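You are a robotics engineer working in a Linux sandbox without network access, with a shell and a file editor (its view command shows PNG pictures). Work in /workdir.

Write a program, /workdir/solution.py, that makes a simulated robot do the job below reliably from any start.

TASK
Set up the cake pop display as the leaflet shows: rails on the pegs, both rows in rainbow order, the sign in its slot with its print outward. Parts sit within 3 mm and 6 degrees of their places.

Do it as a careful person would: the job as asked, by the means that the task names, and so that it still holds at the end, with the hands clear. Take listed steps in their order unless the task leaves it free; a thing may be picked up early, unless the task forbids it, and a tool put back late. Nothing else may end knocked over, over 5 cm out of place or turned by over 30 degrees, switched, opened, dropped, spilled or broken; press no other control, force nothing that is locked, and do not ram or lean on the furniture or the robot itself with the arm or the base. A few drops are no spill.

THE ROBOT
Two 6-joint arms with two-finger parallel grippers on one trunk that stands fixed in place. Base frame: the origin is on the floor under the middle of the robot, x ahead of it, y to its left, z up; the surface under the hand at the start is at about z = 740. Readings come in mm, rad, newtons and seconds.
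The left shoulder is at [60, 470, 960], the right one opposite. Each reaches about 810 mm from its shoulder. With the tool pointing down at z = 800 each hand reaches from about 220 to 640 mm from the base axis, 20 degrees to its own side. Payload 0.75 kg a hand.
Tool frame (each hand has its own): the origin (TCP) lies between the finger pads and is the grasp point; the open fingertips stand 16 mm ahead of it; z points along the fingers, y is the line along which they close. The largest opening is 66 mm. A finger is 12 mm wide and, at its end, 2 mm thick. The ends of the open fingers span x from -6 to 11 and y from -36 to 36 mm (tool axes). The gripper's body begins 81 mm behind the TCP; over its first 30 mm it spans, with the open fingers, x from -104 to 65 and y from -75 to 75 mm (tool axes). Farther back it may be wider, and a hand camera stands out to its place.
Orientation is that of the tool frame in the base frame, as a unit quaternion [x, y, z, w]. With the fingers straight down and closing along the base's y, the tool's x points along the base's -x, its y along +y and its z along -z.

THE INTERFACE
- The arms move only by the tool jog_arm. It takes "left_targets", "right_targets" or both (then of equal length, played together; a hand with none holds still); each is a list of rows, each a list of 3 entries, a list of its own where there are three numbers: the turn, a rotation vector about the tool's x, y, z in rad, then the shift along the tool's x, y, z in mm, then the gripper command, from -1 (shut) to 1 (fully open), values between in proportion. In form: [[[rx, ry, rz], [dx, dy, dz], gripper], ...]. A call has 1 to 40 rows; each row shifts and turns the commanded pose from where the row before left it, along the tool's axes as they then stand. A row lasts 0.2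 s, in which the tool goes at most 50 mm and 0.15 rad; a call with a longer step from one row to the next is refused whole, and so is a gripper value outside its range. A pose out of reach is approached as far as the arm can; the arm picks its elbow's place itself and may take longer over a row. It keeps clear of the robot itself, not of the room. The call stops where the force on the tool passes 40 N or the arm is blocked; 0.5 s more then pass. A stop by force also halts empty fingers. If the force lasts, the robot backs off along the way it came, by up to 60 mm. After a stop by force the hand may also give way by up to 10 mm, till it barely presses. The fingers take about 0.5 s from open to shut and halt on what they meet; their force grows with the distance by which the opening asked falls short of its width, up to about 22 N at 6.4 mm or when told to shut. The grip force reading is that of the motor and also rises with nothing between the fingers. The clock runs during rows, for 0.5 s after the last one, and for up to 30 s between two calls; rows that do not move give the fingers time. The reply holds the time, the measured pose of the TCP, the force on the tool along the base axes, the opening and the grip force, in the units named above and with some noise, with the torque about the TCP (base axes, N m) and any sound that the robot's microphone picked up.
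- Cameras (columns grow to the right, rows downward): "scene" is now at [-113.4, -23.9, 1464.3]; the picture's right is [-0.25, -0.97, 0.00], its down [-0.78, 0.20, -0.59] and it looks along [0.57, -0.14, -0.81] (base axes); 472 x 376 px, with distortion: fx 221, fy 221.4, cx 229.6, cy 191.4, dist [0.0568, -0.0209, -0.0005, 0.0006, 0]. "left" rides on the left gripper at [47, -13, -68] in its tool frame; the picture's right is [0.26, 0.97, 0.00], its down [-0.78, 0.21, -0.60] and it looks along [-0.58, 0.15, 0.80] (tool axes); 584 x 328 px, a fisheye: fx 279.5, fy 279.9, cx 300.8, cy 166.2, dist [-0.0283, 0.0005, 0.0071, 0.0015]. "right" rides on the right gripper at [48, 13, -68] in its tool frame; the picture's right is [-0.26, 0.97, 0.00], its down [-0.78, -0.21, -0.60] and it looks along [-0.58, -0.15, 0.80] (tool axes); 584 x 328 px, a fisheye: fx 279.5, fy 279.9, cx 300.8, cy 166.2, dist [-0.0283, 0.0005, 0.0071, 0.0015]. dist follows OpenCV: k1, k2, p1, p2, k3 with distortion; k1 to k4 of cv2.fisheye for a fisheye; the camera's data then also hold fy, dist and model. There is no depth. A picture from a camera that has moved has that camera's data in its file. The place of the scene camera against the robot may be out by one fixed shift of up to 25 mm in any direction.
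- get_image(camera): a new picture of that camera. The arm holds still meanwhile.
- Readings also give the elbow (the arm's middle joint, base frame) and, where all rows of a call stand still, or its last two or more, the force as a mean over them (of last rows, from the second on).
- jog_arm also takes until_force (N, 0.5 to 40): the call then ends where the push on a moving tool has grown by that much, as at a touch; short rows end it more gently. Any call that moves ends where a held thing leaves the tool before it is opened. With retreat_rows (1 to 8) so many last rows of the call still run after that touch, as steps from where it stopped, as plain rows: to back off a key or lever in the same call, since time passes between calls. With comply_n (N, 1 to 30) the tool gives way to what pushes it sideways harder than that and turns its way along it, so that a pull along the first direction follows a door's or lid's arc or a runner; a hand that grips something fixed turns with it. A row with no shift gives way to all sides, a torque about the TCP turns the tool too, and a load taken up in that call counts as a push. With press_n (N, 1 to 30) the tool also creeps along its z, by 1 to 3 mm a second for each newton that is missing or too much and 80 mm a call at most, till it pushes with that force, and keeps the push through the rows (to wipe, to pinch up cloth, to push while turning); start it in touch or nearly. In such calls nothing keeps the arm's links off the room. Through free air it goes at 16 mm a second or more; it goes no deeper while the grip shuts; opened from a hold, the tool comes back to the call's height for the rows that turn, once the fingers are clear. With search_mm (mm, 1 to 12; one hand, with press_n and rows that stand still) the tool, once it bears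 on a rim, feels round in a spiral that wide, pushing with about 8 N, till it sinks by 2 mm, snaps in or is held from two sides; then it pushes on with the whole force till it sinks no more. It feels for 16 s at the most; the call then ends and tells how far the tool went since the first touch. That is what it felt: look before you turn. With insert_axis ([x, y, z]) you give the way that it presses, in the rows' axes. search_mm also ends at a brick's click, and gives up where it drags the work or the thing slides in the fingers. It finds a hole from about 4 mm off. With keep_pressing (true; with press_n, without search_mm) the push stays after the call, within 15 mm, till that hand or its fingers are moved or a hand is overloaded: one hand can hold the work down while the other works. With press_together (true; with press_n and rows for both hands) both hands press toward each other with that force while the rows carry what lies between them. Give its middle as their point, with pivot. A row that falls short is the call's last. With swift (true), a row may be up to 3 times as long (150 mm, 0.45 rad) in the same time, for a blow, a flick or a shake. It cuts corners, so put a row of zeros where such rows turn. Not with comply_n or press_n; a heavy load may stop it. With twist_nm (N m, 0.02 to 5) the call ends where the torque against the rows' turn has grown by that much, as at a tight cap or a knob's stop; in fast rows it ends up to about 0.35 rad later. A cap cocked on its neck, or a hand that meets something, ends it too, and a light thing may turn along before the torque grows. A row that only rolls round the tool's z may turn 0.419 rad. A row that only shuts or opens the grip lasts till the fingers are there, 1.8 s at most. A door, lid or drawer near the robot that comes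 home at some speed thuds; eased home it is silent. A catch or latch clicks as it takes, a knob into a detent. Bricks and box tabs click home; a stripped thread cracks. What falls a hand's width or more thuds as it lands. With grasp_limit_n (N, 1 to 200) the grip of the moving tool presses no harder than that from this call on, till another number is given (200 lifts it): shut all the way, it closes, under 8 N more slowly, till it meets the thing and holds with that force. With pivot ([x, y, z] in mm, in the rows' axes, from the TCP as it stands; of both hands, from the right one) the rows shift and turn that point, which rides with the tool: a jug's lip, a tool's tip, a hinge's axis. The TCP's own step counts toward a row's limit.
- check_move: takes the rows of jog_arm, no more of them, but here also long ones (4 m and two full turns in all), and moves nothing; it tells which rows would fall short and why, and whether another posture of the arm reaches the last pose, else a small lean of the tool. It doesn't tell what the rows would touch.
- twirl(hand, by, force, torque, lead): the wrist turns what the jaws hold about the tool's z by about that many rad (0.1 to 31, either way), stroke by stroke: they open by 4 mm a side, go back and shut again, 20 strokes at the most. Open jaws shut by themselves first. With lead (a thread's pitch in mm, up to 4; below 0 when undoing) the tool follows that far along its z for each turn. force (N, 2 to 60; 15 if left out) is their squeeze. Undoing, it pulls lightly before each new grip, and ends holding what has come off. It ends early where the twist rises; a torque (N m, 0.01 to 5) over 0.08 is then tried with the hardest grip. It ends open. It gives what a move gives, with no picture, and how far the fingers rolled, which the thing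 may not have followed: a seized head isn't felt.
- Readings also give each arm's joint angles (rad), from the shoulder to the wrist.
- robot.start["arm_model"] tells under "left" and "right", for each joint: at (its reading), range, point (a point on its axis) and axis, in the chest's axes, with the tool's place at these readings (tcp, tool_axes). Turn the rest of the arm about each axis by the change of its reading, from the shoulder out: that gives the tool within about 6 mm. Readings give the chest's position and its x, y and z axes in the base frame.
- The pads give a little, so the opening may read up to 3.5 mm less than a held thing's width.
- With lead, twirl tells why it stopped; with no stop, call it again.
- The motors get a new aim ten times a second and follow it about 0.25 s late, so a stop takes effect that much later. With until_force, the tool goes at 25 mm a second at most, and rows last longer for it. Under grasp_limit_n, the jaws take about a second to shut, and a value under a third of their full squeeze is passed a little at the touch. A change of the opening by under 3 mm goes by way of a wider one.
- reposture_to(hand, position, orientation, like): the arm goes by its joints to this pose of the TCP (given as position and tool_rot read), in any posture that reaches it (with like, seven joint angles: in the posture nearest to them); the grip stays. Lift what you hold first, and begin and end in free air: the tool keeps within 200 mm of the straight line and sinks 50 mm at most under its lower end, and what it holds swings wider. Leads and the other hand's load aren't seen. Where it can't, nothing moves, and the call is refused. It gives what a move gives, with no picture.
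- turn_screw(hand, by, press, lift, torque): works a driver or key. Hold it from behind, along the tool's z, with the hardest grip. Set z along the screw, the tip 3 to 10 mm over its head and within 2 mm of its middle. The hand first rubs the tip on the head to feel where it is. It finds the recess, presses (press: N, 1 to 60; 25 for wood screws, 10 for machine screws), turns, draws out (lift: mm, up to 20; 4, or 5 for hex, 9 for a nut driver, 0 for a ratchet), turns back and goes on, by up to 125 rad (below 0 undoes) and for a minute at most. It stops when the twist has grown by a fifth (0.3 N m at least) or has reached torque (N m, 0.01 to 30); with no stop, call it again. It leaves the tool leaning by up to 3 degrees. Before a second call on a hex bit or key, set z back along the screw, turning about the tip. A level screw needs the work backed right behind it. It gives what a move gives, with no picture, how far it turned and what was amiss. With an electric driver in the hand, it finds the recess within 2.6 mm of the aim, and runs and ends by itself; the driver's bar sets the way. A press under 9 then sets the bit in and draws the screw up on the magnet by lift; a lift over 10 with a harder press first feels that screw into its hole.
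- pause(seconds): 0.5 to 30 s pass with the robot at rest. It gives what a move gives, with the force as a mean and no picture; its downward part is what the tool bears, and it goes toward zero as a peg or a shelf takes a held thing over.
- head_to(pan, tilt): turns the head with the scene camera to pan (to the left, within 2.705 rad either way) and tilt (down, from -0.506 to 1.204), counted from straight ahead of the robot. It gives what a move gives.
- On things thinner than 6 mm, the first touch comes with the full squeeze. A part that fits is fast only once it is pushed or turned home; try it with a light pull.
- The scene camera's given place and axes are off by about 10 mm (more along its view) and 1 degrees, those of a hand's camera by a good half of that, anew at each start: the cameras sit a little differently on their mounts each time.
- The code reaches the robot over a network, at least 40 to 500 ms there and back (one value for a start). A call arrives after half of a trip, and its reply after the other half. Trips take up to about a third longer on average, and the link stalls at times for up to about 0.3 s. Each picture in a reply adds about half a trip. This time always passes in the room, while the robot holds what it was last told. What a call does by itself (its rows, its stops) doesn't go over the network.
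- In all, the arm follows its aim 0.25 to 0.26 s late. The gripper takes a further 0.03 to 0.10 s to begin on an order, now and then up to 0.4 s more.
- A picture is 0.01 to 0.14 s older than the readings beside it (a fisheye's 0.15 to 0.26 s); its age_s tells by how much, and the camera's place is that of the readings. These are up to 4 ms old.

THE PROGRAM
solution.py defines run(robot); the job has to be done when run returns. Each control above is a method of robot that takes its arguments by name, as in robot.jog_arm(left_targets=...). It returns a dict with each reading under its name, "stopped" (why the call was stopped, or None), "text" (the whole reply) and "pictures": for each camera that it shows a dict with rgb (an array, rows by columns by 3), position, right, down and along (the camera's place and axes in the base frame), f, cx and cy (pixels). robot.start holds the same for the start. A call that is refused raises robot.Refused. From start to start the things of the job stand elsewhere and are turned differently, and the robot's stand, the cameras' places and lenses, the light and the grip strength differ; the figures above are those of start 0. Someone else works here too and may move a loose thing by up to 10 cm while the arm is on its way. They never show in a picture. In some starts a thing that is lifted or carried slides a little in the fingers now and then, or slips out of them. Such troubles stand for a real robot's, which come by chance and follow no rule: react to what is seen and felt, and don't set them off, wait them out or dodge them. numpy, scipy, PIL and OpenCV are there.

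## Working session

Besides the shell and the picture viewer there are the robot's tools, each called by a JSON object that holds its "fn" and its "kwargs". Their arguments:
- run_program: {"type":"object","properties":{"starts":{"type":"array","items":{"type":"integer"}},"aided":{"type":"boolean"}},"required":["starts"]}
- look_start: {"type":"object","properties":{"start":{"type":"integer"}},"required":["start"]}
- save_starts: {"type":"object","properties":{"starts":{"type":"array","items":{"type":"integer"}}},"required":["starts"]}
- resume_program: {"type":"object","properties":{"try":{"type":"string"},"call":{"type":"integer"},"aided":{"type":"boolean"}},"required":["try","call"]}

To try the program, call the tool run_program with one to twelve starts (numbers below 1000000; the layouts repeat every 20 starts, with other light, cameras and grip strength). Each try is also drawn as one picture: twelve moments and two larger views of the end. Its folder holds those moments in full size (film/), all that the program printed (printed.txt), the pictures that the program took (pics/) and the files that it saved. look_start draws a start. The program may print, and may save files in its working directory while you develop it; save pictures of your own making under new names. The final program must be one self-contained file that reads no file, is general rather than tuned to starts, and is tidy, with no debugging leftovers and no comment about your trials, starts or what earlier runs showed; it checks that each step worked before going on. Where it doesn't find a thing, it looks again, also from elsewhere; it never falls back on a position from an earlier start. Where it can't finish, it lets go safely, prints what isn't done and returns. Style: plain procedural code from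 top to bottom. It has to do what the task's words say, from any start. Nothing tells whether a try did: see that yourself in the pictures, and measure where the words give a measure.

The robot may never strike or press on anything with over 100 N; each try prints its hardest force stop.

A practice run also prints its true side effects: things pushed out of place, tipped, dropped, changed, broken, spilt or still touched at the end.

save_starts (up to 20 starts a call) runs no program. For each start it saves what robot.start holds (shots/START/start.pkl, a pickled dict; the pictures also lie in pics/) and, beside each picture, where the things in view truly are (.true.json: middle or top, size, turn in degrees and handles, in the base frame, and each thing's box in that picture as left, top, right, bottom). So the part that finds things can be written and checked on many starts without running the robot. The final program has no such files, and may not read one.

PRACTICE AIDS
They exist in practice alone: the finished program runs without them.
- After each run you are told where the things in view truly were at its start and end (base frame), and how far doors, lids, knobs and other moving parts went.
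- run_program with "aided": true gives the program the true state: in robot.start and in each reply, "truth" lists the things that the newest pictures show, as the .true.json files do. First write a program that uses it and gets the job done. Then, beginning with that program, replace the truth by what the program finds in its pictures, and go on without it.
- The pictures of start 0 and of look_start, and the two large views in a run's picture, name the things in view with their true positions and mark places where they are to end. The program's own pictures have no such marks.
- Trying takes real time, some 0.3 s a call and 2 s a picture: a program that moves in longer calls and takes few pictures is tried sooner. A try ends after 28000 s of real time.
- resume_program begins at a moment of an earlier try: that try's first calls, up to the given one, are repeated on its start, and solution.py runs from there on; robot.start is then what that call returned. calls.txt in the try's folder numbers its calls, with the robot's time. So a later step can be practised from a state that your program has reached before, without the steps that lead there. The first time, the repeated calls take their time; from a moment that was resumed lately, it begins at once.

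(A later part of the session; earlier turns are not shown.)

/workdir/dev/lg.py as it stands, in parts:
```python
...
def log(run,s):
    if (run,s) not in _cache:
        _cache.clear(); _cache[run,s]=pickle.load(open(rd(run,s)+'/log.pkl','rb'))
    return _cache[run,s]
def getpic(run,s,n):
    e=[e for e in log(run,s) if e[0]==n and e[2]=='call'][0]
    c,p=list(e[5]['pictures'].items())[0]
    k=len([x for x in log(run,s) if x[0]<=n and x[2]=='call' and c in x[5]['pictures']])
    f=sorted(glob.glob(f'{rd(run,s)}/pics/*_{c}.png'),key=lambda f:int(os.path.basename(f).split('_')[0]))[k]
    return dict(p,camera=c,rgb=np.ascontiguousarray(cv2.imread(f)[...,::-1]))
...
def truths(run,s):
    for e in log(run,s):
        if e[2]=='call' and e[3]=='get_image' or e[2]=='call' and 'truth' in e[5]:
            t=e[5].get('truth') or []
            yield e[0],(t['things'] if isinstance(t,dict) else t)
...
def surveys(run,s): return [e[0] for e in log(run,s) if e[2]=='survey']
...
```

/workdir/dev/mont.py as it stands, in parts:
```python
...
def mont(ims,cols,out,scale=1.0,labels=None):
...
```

{"fn": "run_program", "kwargs": {"starts": [0,1,2,3,4,6,8,11,12,13], "aided": true}}

```text
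start 0: the program ran to its end; ended at 96 s after 76 calls; force stops 0; side effects: none; picture: runs/018_start0/film.png
truly, at the start (base frame, mm): stepped display stand middle [488.0, -50.0, 794.0], turned -88.0 degrees; wooden rail middle [362.0, -54.0, 760.0], turned -88.0 degrees; wooden rail middle [294.0, -56.0, 760.0], turned -88.0 degrees; red cake pop middle [396.0, 181.0, 805.0], turned -88.0 degrees; orange cake pop middle [394.0, 241.0, 805.0], turned -88.0 degrees; yellow cake pop middle [517.0, 185.0, 805.0], turned -88.0 degrees; green cake pop middle [454.0, 243.0, 805.0], turned -88.0 degrees; blue cake pop middle [456.0, 183.0, 805.0], turned -88.0 degrees; purple cake pop middle [514.0, 245.0, 805.0], turned -88.0 degrees; red cake pop middle [471.0, -281.0, 805.0], turned -88.0 degrees; orange cake pop middle [473.0, -341.0, 805.0], turned -88.0 degrees; yellow cake pop middle [531.0, -279.0, 805.0], turned -88.0 degrees; green cake pop middle [533.0, -339.0, 805.0], turned -88.0 degrees; blue cake pop middle [411.0, -283.0, 805.0], turned -88.0 degrees; purple cake pop middle [413.0, -343.0, 805.0], turned -88.0 degrees; name sign middle [319.0, -327.0, 774.0], turned -88.0 degrees
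truly, at the end (base frame, mm): stepped display stand middle [489.0, -50.0, 794.0], turned -88.0 degrees; wooden rail middle [535.0, -49.0, 836.0], turned -88.0 degrees; wooden rail middle [477.0, -50.0, 794.0], turned -88.0 degrees; red cake pop middle [396.0, 181.0, 805.0], turned -88.0 degrees; orange cake pop middle [394.0, 241.0, 805.0], turned -88.0 degrees; yellow cake pop middle [517.0, 185.0, 805.0], turned -88.0 degrees; green cake pop middle [454.0, 243.0, 805.0], turned -88.0 degrees; blue cake pop middle [456.0, 183.0, 805.0], turned -88.0 degrees; purple cake pop middle [514.0, 245.0, 805.0], turned -88.0 degrees; red cake pop middle [471.0, -281.0, 805.0], turned -88.0 degrees; orange cake pop middle [473.0, -341.0, 805.0], turned -88.0 degrees; yellow cake pop middle [531.0, -279.0, 805.0], turned -88.0 degrees; green cake pop middle [533.0, -339.0, 805.0], turned -88.0 degrees; blue cake pop middle [411.0, -283.0, 805.0], turned -88.0 degrees; purple cake pop middle [413.0, -343.0, 805.0], turned -88.0 degrees; name sign middle [319.0, -327.0, 774.0], turned -88.0 degrees
drop rail 2 row 9 [467. -46. 885.]
Looking again: the right arm stopped: practice drop
drop rail 1 row 11 [539. -50. 920.]
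Looking again: the right arm stopped: practice drop
Not done: ['rail 1', 'rail 2'], [].
t 86.6 calls 76 cpu 28

start 1: the program ran to its end; ended at 147 s after 96 calls; force stops 0; side effects: none; picture: runs/018_start1/film.png
truly, at the start (base frame, mm): stepped display stand middle [489.0, -30.0, 794.0], turned -90.0 degrees; wooden rail middle [363.0, -30.0, 761.0], turned -90.0 degrees; wooden rail middle [295.0, -30.0, 761.0], turned -90.0 degrees; red cake pop middle [408.0, 201.0, 806.0], turned -90.0 degrees; orange cake pop middle [408.0, 263.0, 806.0], turned -90.0 degrees; yellow cake pop middle [528.0, 202.0, 806.0], turned -90.0 degrees; green cake pop middle [468.0, 261.0, 806.0], turned -90.0 degrees; blue cake pop middle [468.0, 201.0, 806.0], turned -90.0 degrees; purple cake pop middle [528.0, 261.0, 806.0], turned -90.0 degrees; red cake pop middle [468.0, -261.0, 805.0], turned -90.0 degrees; orange cake pop middle [468.0, -321.0, 805.0], turned -90.0 degrees; yellow cake pop middle [528.0, -261.0, 805.0], turned -90.0 degrees; green cake pop middle [528.0, -320.0, 805.0], turned -90.0 degrees; blue cake pop middle [408.0, -261.0, 805.0], turned -90.0 degrees; purple cake pop middle [408.0, -321.0, 805.0], turned -90.0 degrees; name sign middle [311.0, -302.0, 774.0], turned -90.0 degrees
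truly, at the end (base frame, mm): stepped display stand middle [489.0, -30.0, 794.0], turned -90.0 degrees; wooden rail middle [363.0, -30.0, 761.0], turned -90.0 degrees; wooden rail middle [429.0, -26.0, 779.0], turned -93.0 degrees; red cake pop middle [408.0, 200.0, 806.0], turned -89.0 degrees; orange cake pop middle [408.0, 265.0, 806.0], turned -92.0 degrees; yellow cake pop middle [528.0, 204.0, 806.0], turned -92.0 degrees; green cake pop middle [468.0, 260.0, 806.0], turned -90.0 degrees; blue cake pop middle [468.0, 200.0, 806.0], turned -90.0 degrees; purple cake pop middle [528.0, 260.0, 806.0], turned -90.0 degrees; red cake pop middle [469.0, -259.0, 805.0], turned -91.0 degrees; orange cake pop middle [469.0, -319.0, 805.0], turned -91.0 degrees; yellow cake pop middle [529.0, -259.0, 805.0], turned -91.0 degrees; green cake pop middle [529.0, -319.0, 805.0], turned -91.0 degrees; blue cake pop middle [409.0, -259.0, 805.0], turned -91.0 degrees; purple cake pop middle [409.0, -319.0, 805.0], turned -91.0 degrees; name sign middle [311.0, -302.0, 774.0], turned -90.0 degrees
drop rail 2 row 9 [462. -25. 885.]
Looking again: the right arm stopped: practice drop
Looking again: rail 2 not seen where expected
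Looking again: rail 2 not seen where expected
Looking again: rail 2 not seen where expected
Looking again: rail 2 not seen where expected
Looking again: rail 2 not seen where expected
Looking again: rail 2 not seen where expected
Looking again: rail 2 not seen where expected
Looking again: rail 2 not seen where expected
Looking again: rail 2 not seen where expected
Looking again: rail 2 not seen where expected
Looking again: rail 2 not seen where expected
Not done: [None, None], [].
t 146.5 calls 96 cpu 33

start 2: the program ran to its end; ended at 88 s after 43 calls; force stops 0; side effects: none; picture: runs/018_start2/film.png
truly, at the start (base frame, mm): stepped display stand middle [495.0, -39.0, 794.0], turned -90.0 degrees; wooden rail middle [369.0, -40.0, 761.0], turned -90.0 degrees; wooden rail middle [301.0, -40.0, 761.0], turned -90.0 degrees; red cake pop middle [412.0, 194.0, 806.0], turned -90.0 degrees; orange cake pop middle [412.0, 254.0, 806.0], turned -90.0 degrees; yellow cake pop middle [532.0, 195.0, 806.0], turned -90.0 degrees; green cake pop middle [471.0, 253.0, 806.0], turned -90.0 degrees; blue cake pop middle [472.0, 195.0, 806.0], turned -90.0 degrees; purple cake pop middle [531.0, 253.0, 806.0], turned -90.0 degrees; red cake pop middle [475.0, -269.0, 805.0], turned -90.0 degrees; orange cake pop middle [476.0, -329.0, 805.0], turned -90.0 degrees; yellow cake pop middle [535.0, -269.0, 805.0], turned -90.0 degrees; green cake pop middle [536.0, -329.0, 805.0], turned -90.0 degrees; blue cake pop middle [415.0, -270.0, 805.0], turned -90.0 degrees; purple cake pop middle [416.0, -330.0, 805.0], turned -90.0 degrees; name sign middle [319.0, -312.0, 774.0], turned -90.0 degrees
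truly, at the end (base frame, mm): stepped display stand middle [495.0, -39.0, 794.0], turned -90.0 degrees; wooden rail middle [369.0, -40.0, 761.0], turned -90.0 degrees; wooden rail middle [336.0, -29.0, 762.0], turned -89.0 degrees; red cake pop middle [412.0, 194.0, 806.0], turned -90.0 degrees; orange cake pop middle [412.0, 254.0, 806.0], turned -90.0 degrees; yellow cake pop middle [532.0, 195.0, 806.0], turned -90.0 degrees; green cake pop middle [472.0, 253.0, 806.0], turned -89.0 degrees; blue cake pop middle [472.0, 195.0, 806.0], turned -90.0 degrees; purple cake pop middle [532.0, 252.0, 806.0], turned -89.0 degrees; red cake pop middle [476.0, -269.0, 805.0], turned -90.0 degrees; orange cake pop middle [477.0, -329.0, 805.0], turned -89.0 degrees; yellow cake pop middle [536.0, -268.0, 805.0], turned -90.0 degrees; green cake pop middle [536.0, -328.0, 805.0], turned -90.0 degrees; blue cake pop middle [416.0, -269.0, 805.0], turned -90.0 degrees; purple cake pop middle [417.0, -329.0, 805.0], turned -89.0 degrees; name sign middle [319.0, -312.0, 774.0], turned -90.0 degrees
drop rail 2 row 6 [372. -29. 813.]
Looking again: the right arm stopped: practice drop
Not done: [None, None], ['rail 2'].
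t 88.0 calls 43 cpu 40

start 3: the program ran to its end; ended at 197 s after 109 calls; force stops 0; side effects: none; picture: runs/018_start3/film.png
truly, at the start (base frame, mm): stepped display stand middle [493.0, -53.0, 794.0], turned -87.0 degrees; wooden rail middle [367.0, -59.0, 760.0], turned -87.0 degrees; wooden rail middle [299.0, -62.0, 760.0], turned -87.0 degrees; red cake pop middle [398.0, 177.0, 805.0], turned -87.0 degrees; orange cake pop middle [395.0, 236.0, 805.0], turned -87.0 degrees; yellow cake pop middle [518.0, 182.0, 805.0], turned -87.0 degrees; green cake pop middle [455.0, 239.0, 805.0], turned -87.0 degrees; blue cake pop middle [458.0, 179.0, 805.0], turned -87.0 degrees; purple cake pop middle [515.0, 242.0, 805.0], turned -87.0 degrees; red cake pop middle [479.0, -284.0, 805.0], turned -87.0 degrees; orange cake pop middle [482.0, -344.0, 805.0], turned -87.0 degrees; yellow cake pop middle [539.0, -281.0, 805.0], turned -87.0 degrees; green cake pop middle [542.0, -341.0, 805.0], turned -87.0 degrees; blue cake pop middle [419.0, -287.0, 805.0], turned -87.0 degrees; purple cake pop middle [422.0, -347.0, 805.0], turned -87.0 degrees; name sign middle [328.0, -333.0, 774.0], turned -87.0 degrees
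truly, at the end (base frame, mm): stepped display stand middle [493.0, -53.0, 794.0], turned -87.0 degrees; wooden rail middle [482.0, -31.0, 819.0], turned -85.0 degrees; wooden rail middle [481.0, -53.0, 794.0], turned -87.0 degrees; red cake pop middle [398.0, 177.0, 805.0], turned -87.0 degrees; orange cake pop middle [395.0, 236.0, 805.0], turned -87.0 degrees; yellow cake pop middle [518.0, 182.0, 805.0], turned -87.0 degrees; green cake pop middle [455.0, 239.0, 805.0], turned -87.0 degrees; blue cake pop middle [458.0, 179.0, 805.0], turned -87.0 degrees; purple cake pop middle [515.0, 242.0, 805.0], turned -87.0 degrees; red cake pop middle [479.0, -284.0, 805.0], turned -87.0 degrees; orange cake pop middle [482.0, -344.0, 805.0], turned -87.0 degrees; yellow cake pop middle [539.0, -281.0, 805.0], turned -87.0 degrees; green cake pop middle [542.0, -341.0, 805.0], turned -87.0 degrees; blue cake pop middle [419.0, -287.0, 805.0], turned -87.0 degrees; purple cake pop middle [422.0, -347.0, 805.0], turned -87.0 degrees; name sign middle [328.0, -333.0, 774.0], turned -87.0 degrees
drop rail 2 row 6 [368. -41. 814.]
Looking again: the right arm stopped: practice drop
drop rail 1 row 8 [496. -35. 895.]
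Looking again: the right arm stopped: practice drop
Not done: [None, None], ['rail 1', 'rail 2'].
t 196.9 calls 109 cpu 89

start 4: the program ran to its end; ended at 89 s after 43 calls; force stops 0; side effects: none; picture: runs/018_start4/film.png
truly, at the start (base frame, mm): stepped display stand middle [494.0, -52.0, 794.0], turned -88.0 degrees; wooden rail middle [368.0, -56.0, 760.0], turned -88.0 degrees; wooden rail middle [300.0, -59.0, 760.0], turned -88.0 degrees; red cake pop middle [402.0, 178.0, 805.0], turned -88.0 degrees; orange cake pop middle [400.0, 238.0, 805.0], turned -88.0 degrees; yellow cake pop middle [522.0, 182.0, 805.0], turned -88.0 degrees; green cake pop middle [460.0, 240.0, 805.0], turned -88.0 degrees; blue cake pop middle [462.0, 180.0, 805.0], turned -88.0 degrees; purple cake pop middle [520.0, 242.0, 805.0], turned -88.0 degrees; red cake pop middle [477.0, -284.0, 805.0], turned -88.0 degrees; orange cake pop middle [479.0, -344.0, 805.0], turned -88.0 degrees; yellow cake pop middle [537.0, -282.0, 805.0], turned -88.0 degrees; green cake pop middle [539.0, -342.0, 805.0], turned -88.0 degrees; blue cake pop middle [417.0, -286.0, 805.0], turned -88.0 degrees; purple cake pop middle [419.0, -345.0, 805.0], turned -88.0 degrees; name sign middle [325.0, -330.0, 774.0], turned -88.0 degrees
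truly, at the end (base frame, mm): stepped display stand middle [494.0, -52.0, 794.0], turned -88.0 degrees; wooden rail middle [368.0, -56.0, 760.0], turned -88.0 degrees; wooden rail middle [492.0, -56.0, 807.0], turned -88.0 degrees; red cake pop middle [402.0, 178.0, 805.0], turned -88.0 degrees; orange cake pop middle [400.0, 238.0, 805.0], turned -88.0 degrees; yellow cake pop middle [522.0, 182.0, 805.0], turned -88.0 degrees; green cake pop middle [460.0, 240.0, 805.0], turned -88.0 degrees; blue cake pop middle [462.0, 180.0, 805.0], turned -88.0 degrees; purple cake pop middle [520.0, 242.0, 805.0], turned -88.0 degrees; red cake pop middle [477.0, -284.0, 805.0], turned -88.0 degrees; orange cake pop middle [479.0, -344.0, 805.0], turned -88.0 degrees; yellow cake pop middle [537.0, -282.0, 805.0], turned -88.0 degrees; green cake pop middle [539.0, -342.0, 805.0], turned -88.0 degrees; blue cake pop middle [417.0, -286.0, 805.0], turned -88.0 degrees; purple cake pop middle [419.0, -345.0, 805.0], turned -88.0 degrees; name sign middle [325.0, -330.0, 774.0], turned -88.0 degrees
drop rail 2 row 11 [487. -52. 877.]
Looking again: the right arm stopped: practice drop
Not done: [None, None], ['rail 2'].
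t 88.8 calls 43 cpu 39

start 6: the program ran to its end; ended at 81 s after 43 calls; force stops 0; side effects: none; picture: runs/018_start6/film.png
truly, at the start (base frame, mm): stepped display stand middle [496.0, -34.0, 794.0], turned -91.0 degrees; wooden rail middle [370.0, -33.0, 761.0], turned -91.0 degrees; wooden rail middle [302.0, -32.0, 761.0], turned -91.0 degrees; red cake pop middle [418.0, 199.0, 806.0], turned -91.0 degrees; orange cake pop middle [418.0, 260.0, 806.0], turned -91.0 degrees; yellow cake pop middle [538.0, 199.0, 806.0], turned -91.0 degrees; green cake pop middle [478.0, 257.0, 806.0], turned -91.0 degrees; blue cake pop middle [478.0, 200.0, 806.0], turned -91.0 degrees; purple cake pop middle [538.0, 256.0, 806.0], turned -91.0 degrees; red cake pop middle [472.0, -264.0, 805.0], turned -91.0 degrees; orange cake pop middle [471.0, -324.0, 805.0], turned -91.0 degrees; yellow cake pop middle [531.0, -266.0, 805.0], turned -91.0 degrees; green cake pop middle [531.0, -325.0, 805.0], turned -91.0 degrees; blue cake pop middle [412.0, -264.0, 805.0], turned -91.0 degrees; purple cake pop middle [411.0, -324.0, 805.0], turned -91.0 degrees; name sign middle [314.0, -304.0, 774.0], turned -91.0 degrees
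truly, at the end (base frame, mm): stepped display stand middle [496.0, -34.0, 794.0], turned -91.0 degrees; wooden rail middle [370.0, -33.0, 761.0], turned -91.0 degrees; wooden rail middle [495.0, -34.0, 801.0], turned -91.0 degrees; red cake pop middle [418.0, 199.0, 806.0], turned -91.0 degrees; orange cake pop middle [419.0, 261.0, 806.0], turned -91.0 degrees; yellow cake pop middle [538.0, 200.0, 806.0], turned -91.0 degrees; green cake pop middle [479.0, 256.0, 806.0], turned -90.0 degrees; blue cake pop middle [478.0, 200.0, 806.0], turned -91.0 degrees; purple cake pop middle [539.0, 255.0, 806.0], turned -90.0 degrees; red cake pop middle [472.0, -263.0, 805.0], turned -91.0 degrees; orange cake pop middle [472.0, -324.0, 805.0], turned -91.0 degrees; yellow cake pop middle [532.0, -264.0, 805.0], turned -91.0 degrees; green cake pop middle [532.0, -324.0, 805.0], turned -91.0 degrees; blue cake pop middle [412.0, -263.0, 805.0], turned -91.0 degrees; purple cake pop middle [412.0, -323.0, 805.0], turned -91.0 degrees; name sign middle [314.0, -304.0, 774.0], turned -91.0 degrees
drop rail 2 row 10 [490. -38. 890.]
Looking again: the right arm stopped: practice drop
Not done: [None, None], ['rail 2'].
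t 81.1 calls 43 cpu 37

start 8: the program ran to its end; ended at 201 s after 117 calls; force stops 0; side effects: none; picture: runs/018_start8/film.png
truly, at the start (base frame, mm): stepped display stand middle [490.0, -35.0, 794.0], turned -89.0 degrees; wooden rail middle [364.0, -38.0, 761.0], turned -89.0 degrees; wooden rail middle [296.0, -39.0, 761.0], turned -89.0 degrees; red cake pop middle [403.0, 195.0, 806.0], turned -89.0 degrees; orange cake pop middle [401.0, 255.0, 806.0], turned -89.0 degrees; yellow cake pop middle [523.0, 198.0, 806.0], turned -89.0 degrees; green cake pop middle [461.0, 255.0, 806.0], turned -89.0 degrees; blue cake pop middle [463.0, 195.0, 806.0], turned -89.0 degrees; purple cake pop middle [522.0, 257.0, 806.0], turned -89.0 degrees; red cake pop middle [474.0, -266.0, 805.0], turned -89.0 degrees; orange cake pop middle [475.0, -326.0, 805.0], turned -89.0 degrees; yellow cake pop middle [534.0, -265.0, 805.0], turned -89.0 degrees; green cake pop middle [535.0, -324.0, 805.0], turned -89.0 degrees; blue cake pop middle [414.0, -267.0, 805.0], turned -89.0 degrees; purple cake pop middle [415.0, -327.0, 805.0], turned -89.0 degrees; name sign middle [318.0, -311.0, 774.0], turned -89.0 degrees
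truly, at the end (base frame, mm): stepped display stand middle [490.0, -35.0, 794.0], turned -89.0 degrees; wooden rail middle [478.0, -36.0, 795.0], turned -89.0 degrees; wooden rail middle [393.0, -19.0, 762.0], turned -90.0 degrees; red cake pop middle [404.0, 193.0, 806.0], turned -89.0 degrees; orange cake pop middle [402.0, 253.0, 806.0], turned -89.0 degrees; yellow cake pop middle [523.0, 200.0, 806.0], turned -89.0 degrees; green cake pop middle [462.0, 254.0, 806.0], turned -89.0 degrees; blue cake pop middle [464.0, 194.0, 806.0], turned -89.0 degrees; purple cake pop middle [522.0, 256.0, 806.0], turned -89.0 degrees; red cake pop middle [475.0, -265.0, 805.0], turned -89.0 degrees; orange cake pop middle [476.0, -325.0, 805.0], turned -89.0 degrees; yellow cake pop middle [535.0, -264.0, 805.0], turned -89.0 degrees; green cake pop middle [536.0, -324.0, 805.0], turned -89.0 degrees; blue cake pop middle [415.0, -266.0, 805.0], turned -89.0 degrees; purple cake pop middle [416.0, -326.0, 805.0], turned -89.0 degrees; name sign middle [318.0, -311.0, 774.0], turned -89.0 degrees
drop rail 2 row 7 [395. -24. 835.]
Looking again: the right arm stopped: practice drop
Looking again: rail 1 not seen where expected
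drop rail 1 row 6 [389.  -1. 811.]
Looking again: the right arm stopped: practice drop
Looking again: rail 2 not seen where expected
Not done: [None, 'rail 1'], ['rail 2'].
t 200.5 calls 117 cpu 66

start 11: the program ran to its end; ended at 94 s after 70 calls; force stops 0; side effects: none; picture: runs/018_start11/film.png
truly, at the start (base frame, mm): stepped display stand middle [489.0, -48.0, 794.0], turned -89.0 degrees; wooden rail middle [363.0, -49.0, 760.0], turned -89.0 degrees; wooden rail middle [295.0, -50.0, 760.0], turned -89.0 degrees; red cake pop middle [402.0, 185.0, 805.0], turned -89.0 degrees; orange cake pop middle [402.0, 245.0, 805.0], turned -89.0 degrees; yellow cake pop middle [523.0, 186.0, 805.0], turned -89.0 degrees; green cake pop middle [462.0, 245.0, 805.0], turned -89.0 degrees; blue cake pop middle [462.0, 185.0, 805.0], turned -89.0 degrees; purple cake pop middle [522.0, 246.0, 805.0], turned -89.0 degrees; red cake pop middle [467.0, -278.0, 805.0], turned -89.0 degrees; orange cake pop middle [468.0, -338.0, 805.0], turned -89.0 degrees; yellow cake pop middle [527.0, -278.0, 805.0], turned -89.0 degrees; green cake pop middle [528.0, -338.0, 805.0], turned -89.0 degrees; blue cake pop middle [407.0, -279.0, 805.0], turned -89.0 degrees; purple cake pop middle [408.0, -339.0, 805.0], turned -89.0 degrees; name sign middle [314.0, -322.0, 774.0], turned -89.0 degrees
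truly, at the end (base frame, mm): stepped display stand middle [489.0, -48.0, 794.0], turned -89.0 degrees; wooden rail middle [535.0, -48.0, 836.0], turned -89.0 degrees; wooden rail middle [477.0, -47.0, 794.0], turned -89.0 degrees; red cake pop middle [402.0, 185.0, 805.0], turned -89.0 degrees; orange cake pop middle [402.0, 245.0, 805.0], turned -89.0 degrees; yellow cake pop middle [523.0, 186.0, 805.0], turned -89.0 degrees; green cake pop middle [462.0, 245.0, 805.0], turned -89.0 degrees; blue cake pop middle [462.0, 185.0, 805.0], turned -89.0 degrees; purple cake pop middle [522.0, 246.0, 805.0], turned -89.0 degrees; red cake pop middle [467.0, -278.0, 805.0], turned -89.0 degrees; orange cake pop middle [468.0, -338.0, 805.0], turned -89.0 degrees; yellow cake pop middle [527.0, -278.0, 805.0], turned -89.0 degrees; green cake pop middle [528.0, -338.0, 805.0], turned -89.0 degrees; blue cake pop middle [407.0, -279.0, 805.0], turned -89.0 degrees; purple cake pop middle [408.0, -339.0, 805.0], turned -89.0 degrees; name sign middle [314.0, -322.0, 774.0], turned -89.0 degrees
drop rail 2 row 5 [330. -42. 795.]
Looking again: the right arm stopped: practice drop
drop rail 1 row 10 [535. -53. 935.]
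Looking again: the right arm stopped: practice drop
Not done: ['rail 1', 'rail 2'], [].
t 82.2 calls 70 cpu 26

start 12: the program ran to its end; ended at 109 s after 60 calls; force stops 0; side effects: none; picture: runs/018_start12/film.png
truly, at the start (base frame, mm): stepped display stand middle [489.0, -30.0, 794.0], turned -90.0 degrees; wooden rail middle [363.0, -30.0, 761.0], turned -90.0 degrees; wooden rail middle [295.0, -30.0, 761.0], turned -90.0 degrees; red cake pop middle [408.0, 201.0, 806.0], turned -90.0 degrees; orange cake pop middle [408.0, 262.0, 806.0], turned -90.0 degrees; yellow cake pop middle [528.0, 202.0, 806.0], turned -90.0 degrees; green cake pop middle [468.0, 260.0, 806.0], turned -90.0 degrees; blue cake pop middle [468.0, 200.0, 806.0], turned -90.0 degrees; purple cake pop middle [528.0, 260.0, 806.0], turned -90.0 degrees; red cake pop middle [468.0, -261.0, 805.0], turned -90.0 degrees; orange cake pop middle [468.0, -321.0, 805.0], turned -90.0 degrees; yellow cake pop middle [528.0, -261.0, 805.0], turned -90.0 degrees; green cake pop middle [528.0, -321.0, 805.0], turned -90.0 degrees; blue cake pop middle [408.0, -261.0, 805.0], turned -90.0 degrees; purple cake pop middle [408.0, -321.0, 805.0], turned -90.0 degrees; name sign middle [311.0, -302.0, 774.0], turned -90.0 degrees
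truly, at the end (base frame, mm): stepped display stand middle [489.0, -30.0, 794.0], turned -90.0 degrees; wooden rail middle [385.0, -8.0, 762.0], turned -88.0 degrees; wooden rail middle [477.0, -31.0, 795.0], turned -90.0 degrees; red cake pop middle [408.0, 200.0, 806.0], turned -90.0 degrees; orange cake pop middle [408.0, 263.0, 806.0], turned -90.0 degrees; yellow cake pop middle [528.0, 201.0, 806.0], turned -90.0 degrees; green cake pop middle [468.0, 260.0, 806.0], turned -90.0 degrees; blue cake pop middle [468.0, 200.0, 806.0], turned -90.0 degrees; purple cake pop middle [528.0, 260.0, 806.0], turned -90.0 degrees; red cake pop middle [468.0, -260.0, 805.0], turned -90.0 degrees; orange cake pop middle [468.0, -320.0, 805.0], turned -90.0 degrees; yellow cake pop middle [528.0, -260.0, 805.0], turned -90.0 degrees; green cake pop middle [528.0, -320.0, 805.0], turned -90.0 degrees; blue cake pop middle [408.0, -260.0, 805.0], turned -90.0 degrees; purple cake pop middle [408.0, -320.0, 805.0], turned -90.0 degrees; name sign middle [311.0, -302.0, 774.0], turned -90.0 degrees
drop rail 2 row 10 [479. -28. 890.]
Looking again: the right arm stopped: practice drop
drop rail 1 row 6 [427.  -4. 834.]
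Looking again: the right arm stopped: practice drop
Not done: [None, 'rail 2'], ['rail 1'].
t 108.6 calls 60 cpu 47

start 13: the program ran to its end; ended at 83 s after 43 calls; force stops 0; side effects: none; picture: runs/018_start13/film.png
truly, at the start (base frame, mm): stepped display stand middle [489.0, -30.0, 794.0], turned -90.0 degrees; wooden rail middle [363.0, -30.0, 761.0], turned -90.0 degrees; wooden rail middle [295.0, -30.0, 761.0], turned -90.0 degrees; red cake pop middle [408.0, 201.0, 806.0], turned -90.0 degrees; orange cake pop middle [408.0, 262.0, 806.0], turned -90.0 degrees; yellow cake pop middle [528.0, 201.0, 806.0], turned -90.0 degrees; green cake pop middle [468.0, 260.0, 806.0], turned -90.0 degrees; blue cake pop middle [468.0, 200.0, 806.0], turned -90.0 degrees; purple cake pop middle [528.0, 260.0, 806.0], turned -90.0 degrees; red cake pop middle [468.0, -261.0, 805.0], turned -90.0 degrees; orange cake pop middle [468.0, -321.0, 805.0], turned -90.0 degrees; yellow cake pop middle [528.0, -261.0, 805.0], turned -90.0 degrees; green cake pop middle [528.0, -321.0, 805.0], turned -90.0 degrees; blue cake pop middle [408.0, -261.0, 805.0], turned -90.0 degrees; purple cake pop middle [408.0, -321.0, 805.0], turned -90.0 degrees; name sign middle [311.0, -302.0, 774.0], turned -90.0 degrees
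truly, at the end (base frame, mm): stepped display stand middle [489.0, -30.0, 794.0], turned -90.0 degrees; wooden rail middle [363.0, -30.0, 761.0], turned -90.0 degrees; wooden rail middle [351.0, -19.0, 786.0], turned -90.0 degrees; red cake pop middle [408.0, 201.0, 806.0], turned -90.0 degrees; orange cake pop middle [408.0, 262.0, 806.0], turned -90.0 degrees; yellow cake pop middle [528.0, 200.0, 806.0], turned -90.0 degrees; green cake pop middle [468.0, 260.0, 806.0], turned -90.0 degrees; blue cake pop middle [468.0, 200.0, 806.0], turned -90.0 degrees; purple cake pop middle [528.0, 260.0, 806.0], turned -90.0 degrees; red cake pop middle [468.0, -260.0, 805.0], turned -90.0 degrees; orange cake pop middle [468.0, -320.0, 805.0], turned -90.0 degrees; yellow cake pop middle [528.0, -261.0, 805.0], turned -90.0 degrees; green cake pop middle [528.0, -320.0, 805.0], turned -90.0 degrees; blue cake pop middle [408.0, -260.0, 805.0], turned -90.0 degrees; purple cake pop middle [408.0, -320.0, 805.0], turned -90.0 degrees; name sign middle [311.0, -302.0, 774.0], turned -90.0 degrees
drop rail 2 row 6 [364. -19. 815.]
Looking again: the right arm stopped: practice drop
Not done: [None, None], ['rail 2'].
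t 83.0 calls 43 cpu 39
```

```bash
cd /workdir/dev; cat > q3.py <<'E'
exec(open('lg.py').read())
ims=[];lab=[]
for s in (0,1,2,3,4,6,8,11,12,13):
    L=log(18,s);T=dict(truths(18,s))
    for e in L:
        if e[2]=='drop':
            n=[x for x in surveys(18,s) if x>e[0]][0]
            rs=[(t['centre'],t['yaw'],t.get('tilt',0)) for t in T[n] if 'rail' in t['name']]
            tr=[(x[4][0],x[5].tolist(),float(x[6])) for x in L if x[2]=='try' and x[0]==n+5]
            print(s,n,e[3],rs,sorted(tr,key=lambda t:-t[2])[:2])
            if s not in (0,11):
                ims.append(np.ascontiguousarray(getpic(18,s,n+2)['rgb'][::-1,::-1][120:310,170:380]));lab.append(f'{s}#{n}')
mont(ims,4,'/workdir/tmp/m.png',1.8,lab)
E
python q3.py
```

```text
0 18 rail 2 [([362.0, -54.0, 760.0], -88.0, 0), ([458.0, -43.0, 794.0], -88.0, 0)] [('s', [-33.0, 6.0, 36.0], 0.69), ('s', [-31.0, 6.0, 34.0], 0.68)]
0 68 rail 1 [([535.0, -49.0, 836.0], -88.0, 0), ([477.0, -50.0, 794.0], -88.0, 0)] [('s', [47.0, -1.0, 76.0], 0.66), ('s', [46.0, 0.0, 77.0], 0.66)]
1 18 rail 2 [([363.0, -30.0, 761.0], -90.0, 0), ([429.0, -26.0, 779.0], -93.0, 180)] [('s', [-61.0, 4.0, 18.0], 0.79), ('s', [-59.0, 5.0, 16.0], 0.72)]
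2 18 rail 2 [([369.0, -40.0, 761.0], -90.0, 0), ([336.0, -29.0, 762.0], -89.0, 90)] [('b', [-91.0, 9.0, 3.0], 0.45), ('b', [-90.0, 9.0, 1.0], 0.45)]
3 18 rail 2 [([367.0, -59.0, 760.0], -87.0, 0), ([356.0, -48.0, 785.0], -87.0, 0)] [('s', [-139.0, 9.0, 27.0], 0.69), ('s', [-138.0, 10.0, 26.0], 0.69)]
3 64 rail 1 [([482.0, -31.0, 819.0], -85.0, 0), ([481.0, -53.0, 794.0], -87.0, 0)] [('s', [-44.0, 17.0, 86.0], 0.27), ('s', [-16.0, -0.0, 30.0], 0.26)]
4 18 rail 2 [([368.0, -56.0, 760.0], -88.0, 0), ([492.0, -56.0, 807.0], -88.0, 32)] [('s', [-7.0, -2.0, 43.0], 0.37), ('s', [-11.0, -2.0, 47.0], 0.36)]
6 18 rail 2 [([370.0, -33.0, 761.0], -91.0, 0), ([495.0, -34.0, 801.0], -91.0, 55)] [('s', [-2.0, -0.0, 38.0], 0.49), ('s', [1.0, -0.0, 35.0], 0.46)]
8 20 rail 2 [([364.0, -38.0, 761.0], -89.0, 0), ([402.0, -20.0, 762.0], -88.0, 90)] [('b', [-23.0, 17.0, 3.0], 0.59), ('b', [-19.0, 18.0, -2.0], 0.58)]
8 44 rail 1 [([370.0, 7.0, 761.0], -88.0, 0), ([402.0, -20.0, 762.0], -88.0, 90)] [('b', [-51.0, 44.0, -1.0], 0.89), ('b', [-51.0, 44.0, 0.0], 0.87)]
11 18 rail 2 [([363.0, -49.0, 760.0], -89.0, 0), ([321.0, -43.0, 760.0], -88.0, 0)] [('b', [-100.0, 5.0, 1.0], 0.92), ('b', [-99.0, 6.0, 0.0], 0.91)]
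11 62 rail 1 [([535.0, -48.0, 836.0], -89.0, 0), ([477.0, -47.0, 794.0], -89.0, 0)] [('s', [46.0, -0.0, 76.0], 0.77), ('s', [47.0, -0.0, 75.0], 0.76)]
12 18 rail 2 [([363.0, -30.0, 761.0], -90.0, 0), ([477.0, -31.0, 795.0], -90.0, 0)] [('s', [-12.0, -1.0, 34.0], 0.72), ('s', [-10.0, -1.0, 32.0], 0.72)]
12 35 rail 1 [([385.0, -8.0, 762.0], -88.0, 90), ([477.0, -31.0, 795.0], -90.0, 0)] [('s', [-12.0, -0.0, 33.0], 0.56), ('b', [-35.0, 22.0, 1.0], 0.56)]
13 18 rail 2 [([363.0, -30.0, 761.0], -90.0, 0), ([351.0, -19.0, 786.0], -90.0, 0)] [('b', [-60.0, 2.0, -0.0], 0.4), ('b', [-47.0, 5.0, -23.0], 0.39)]
```

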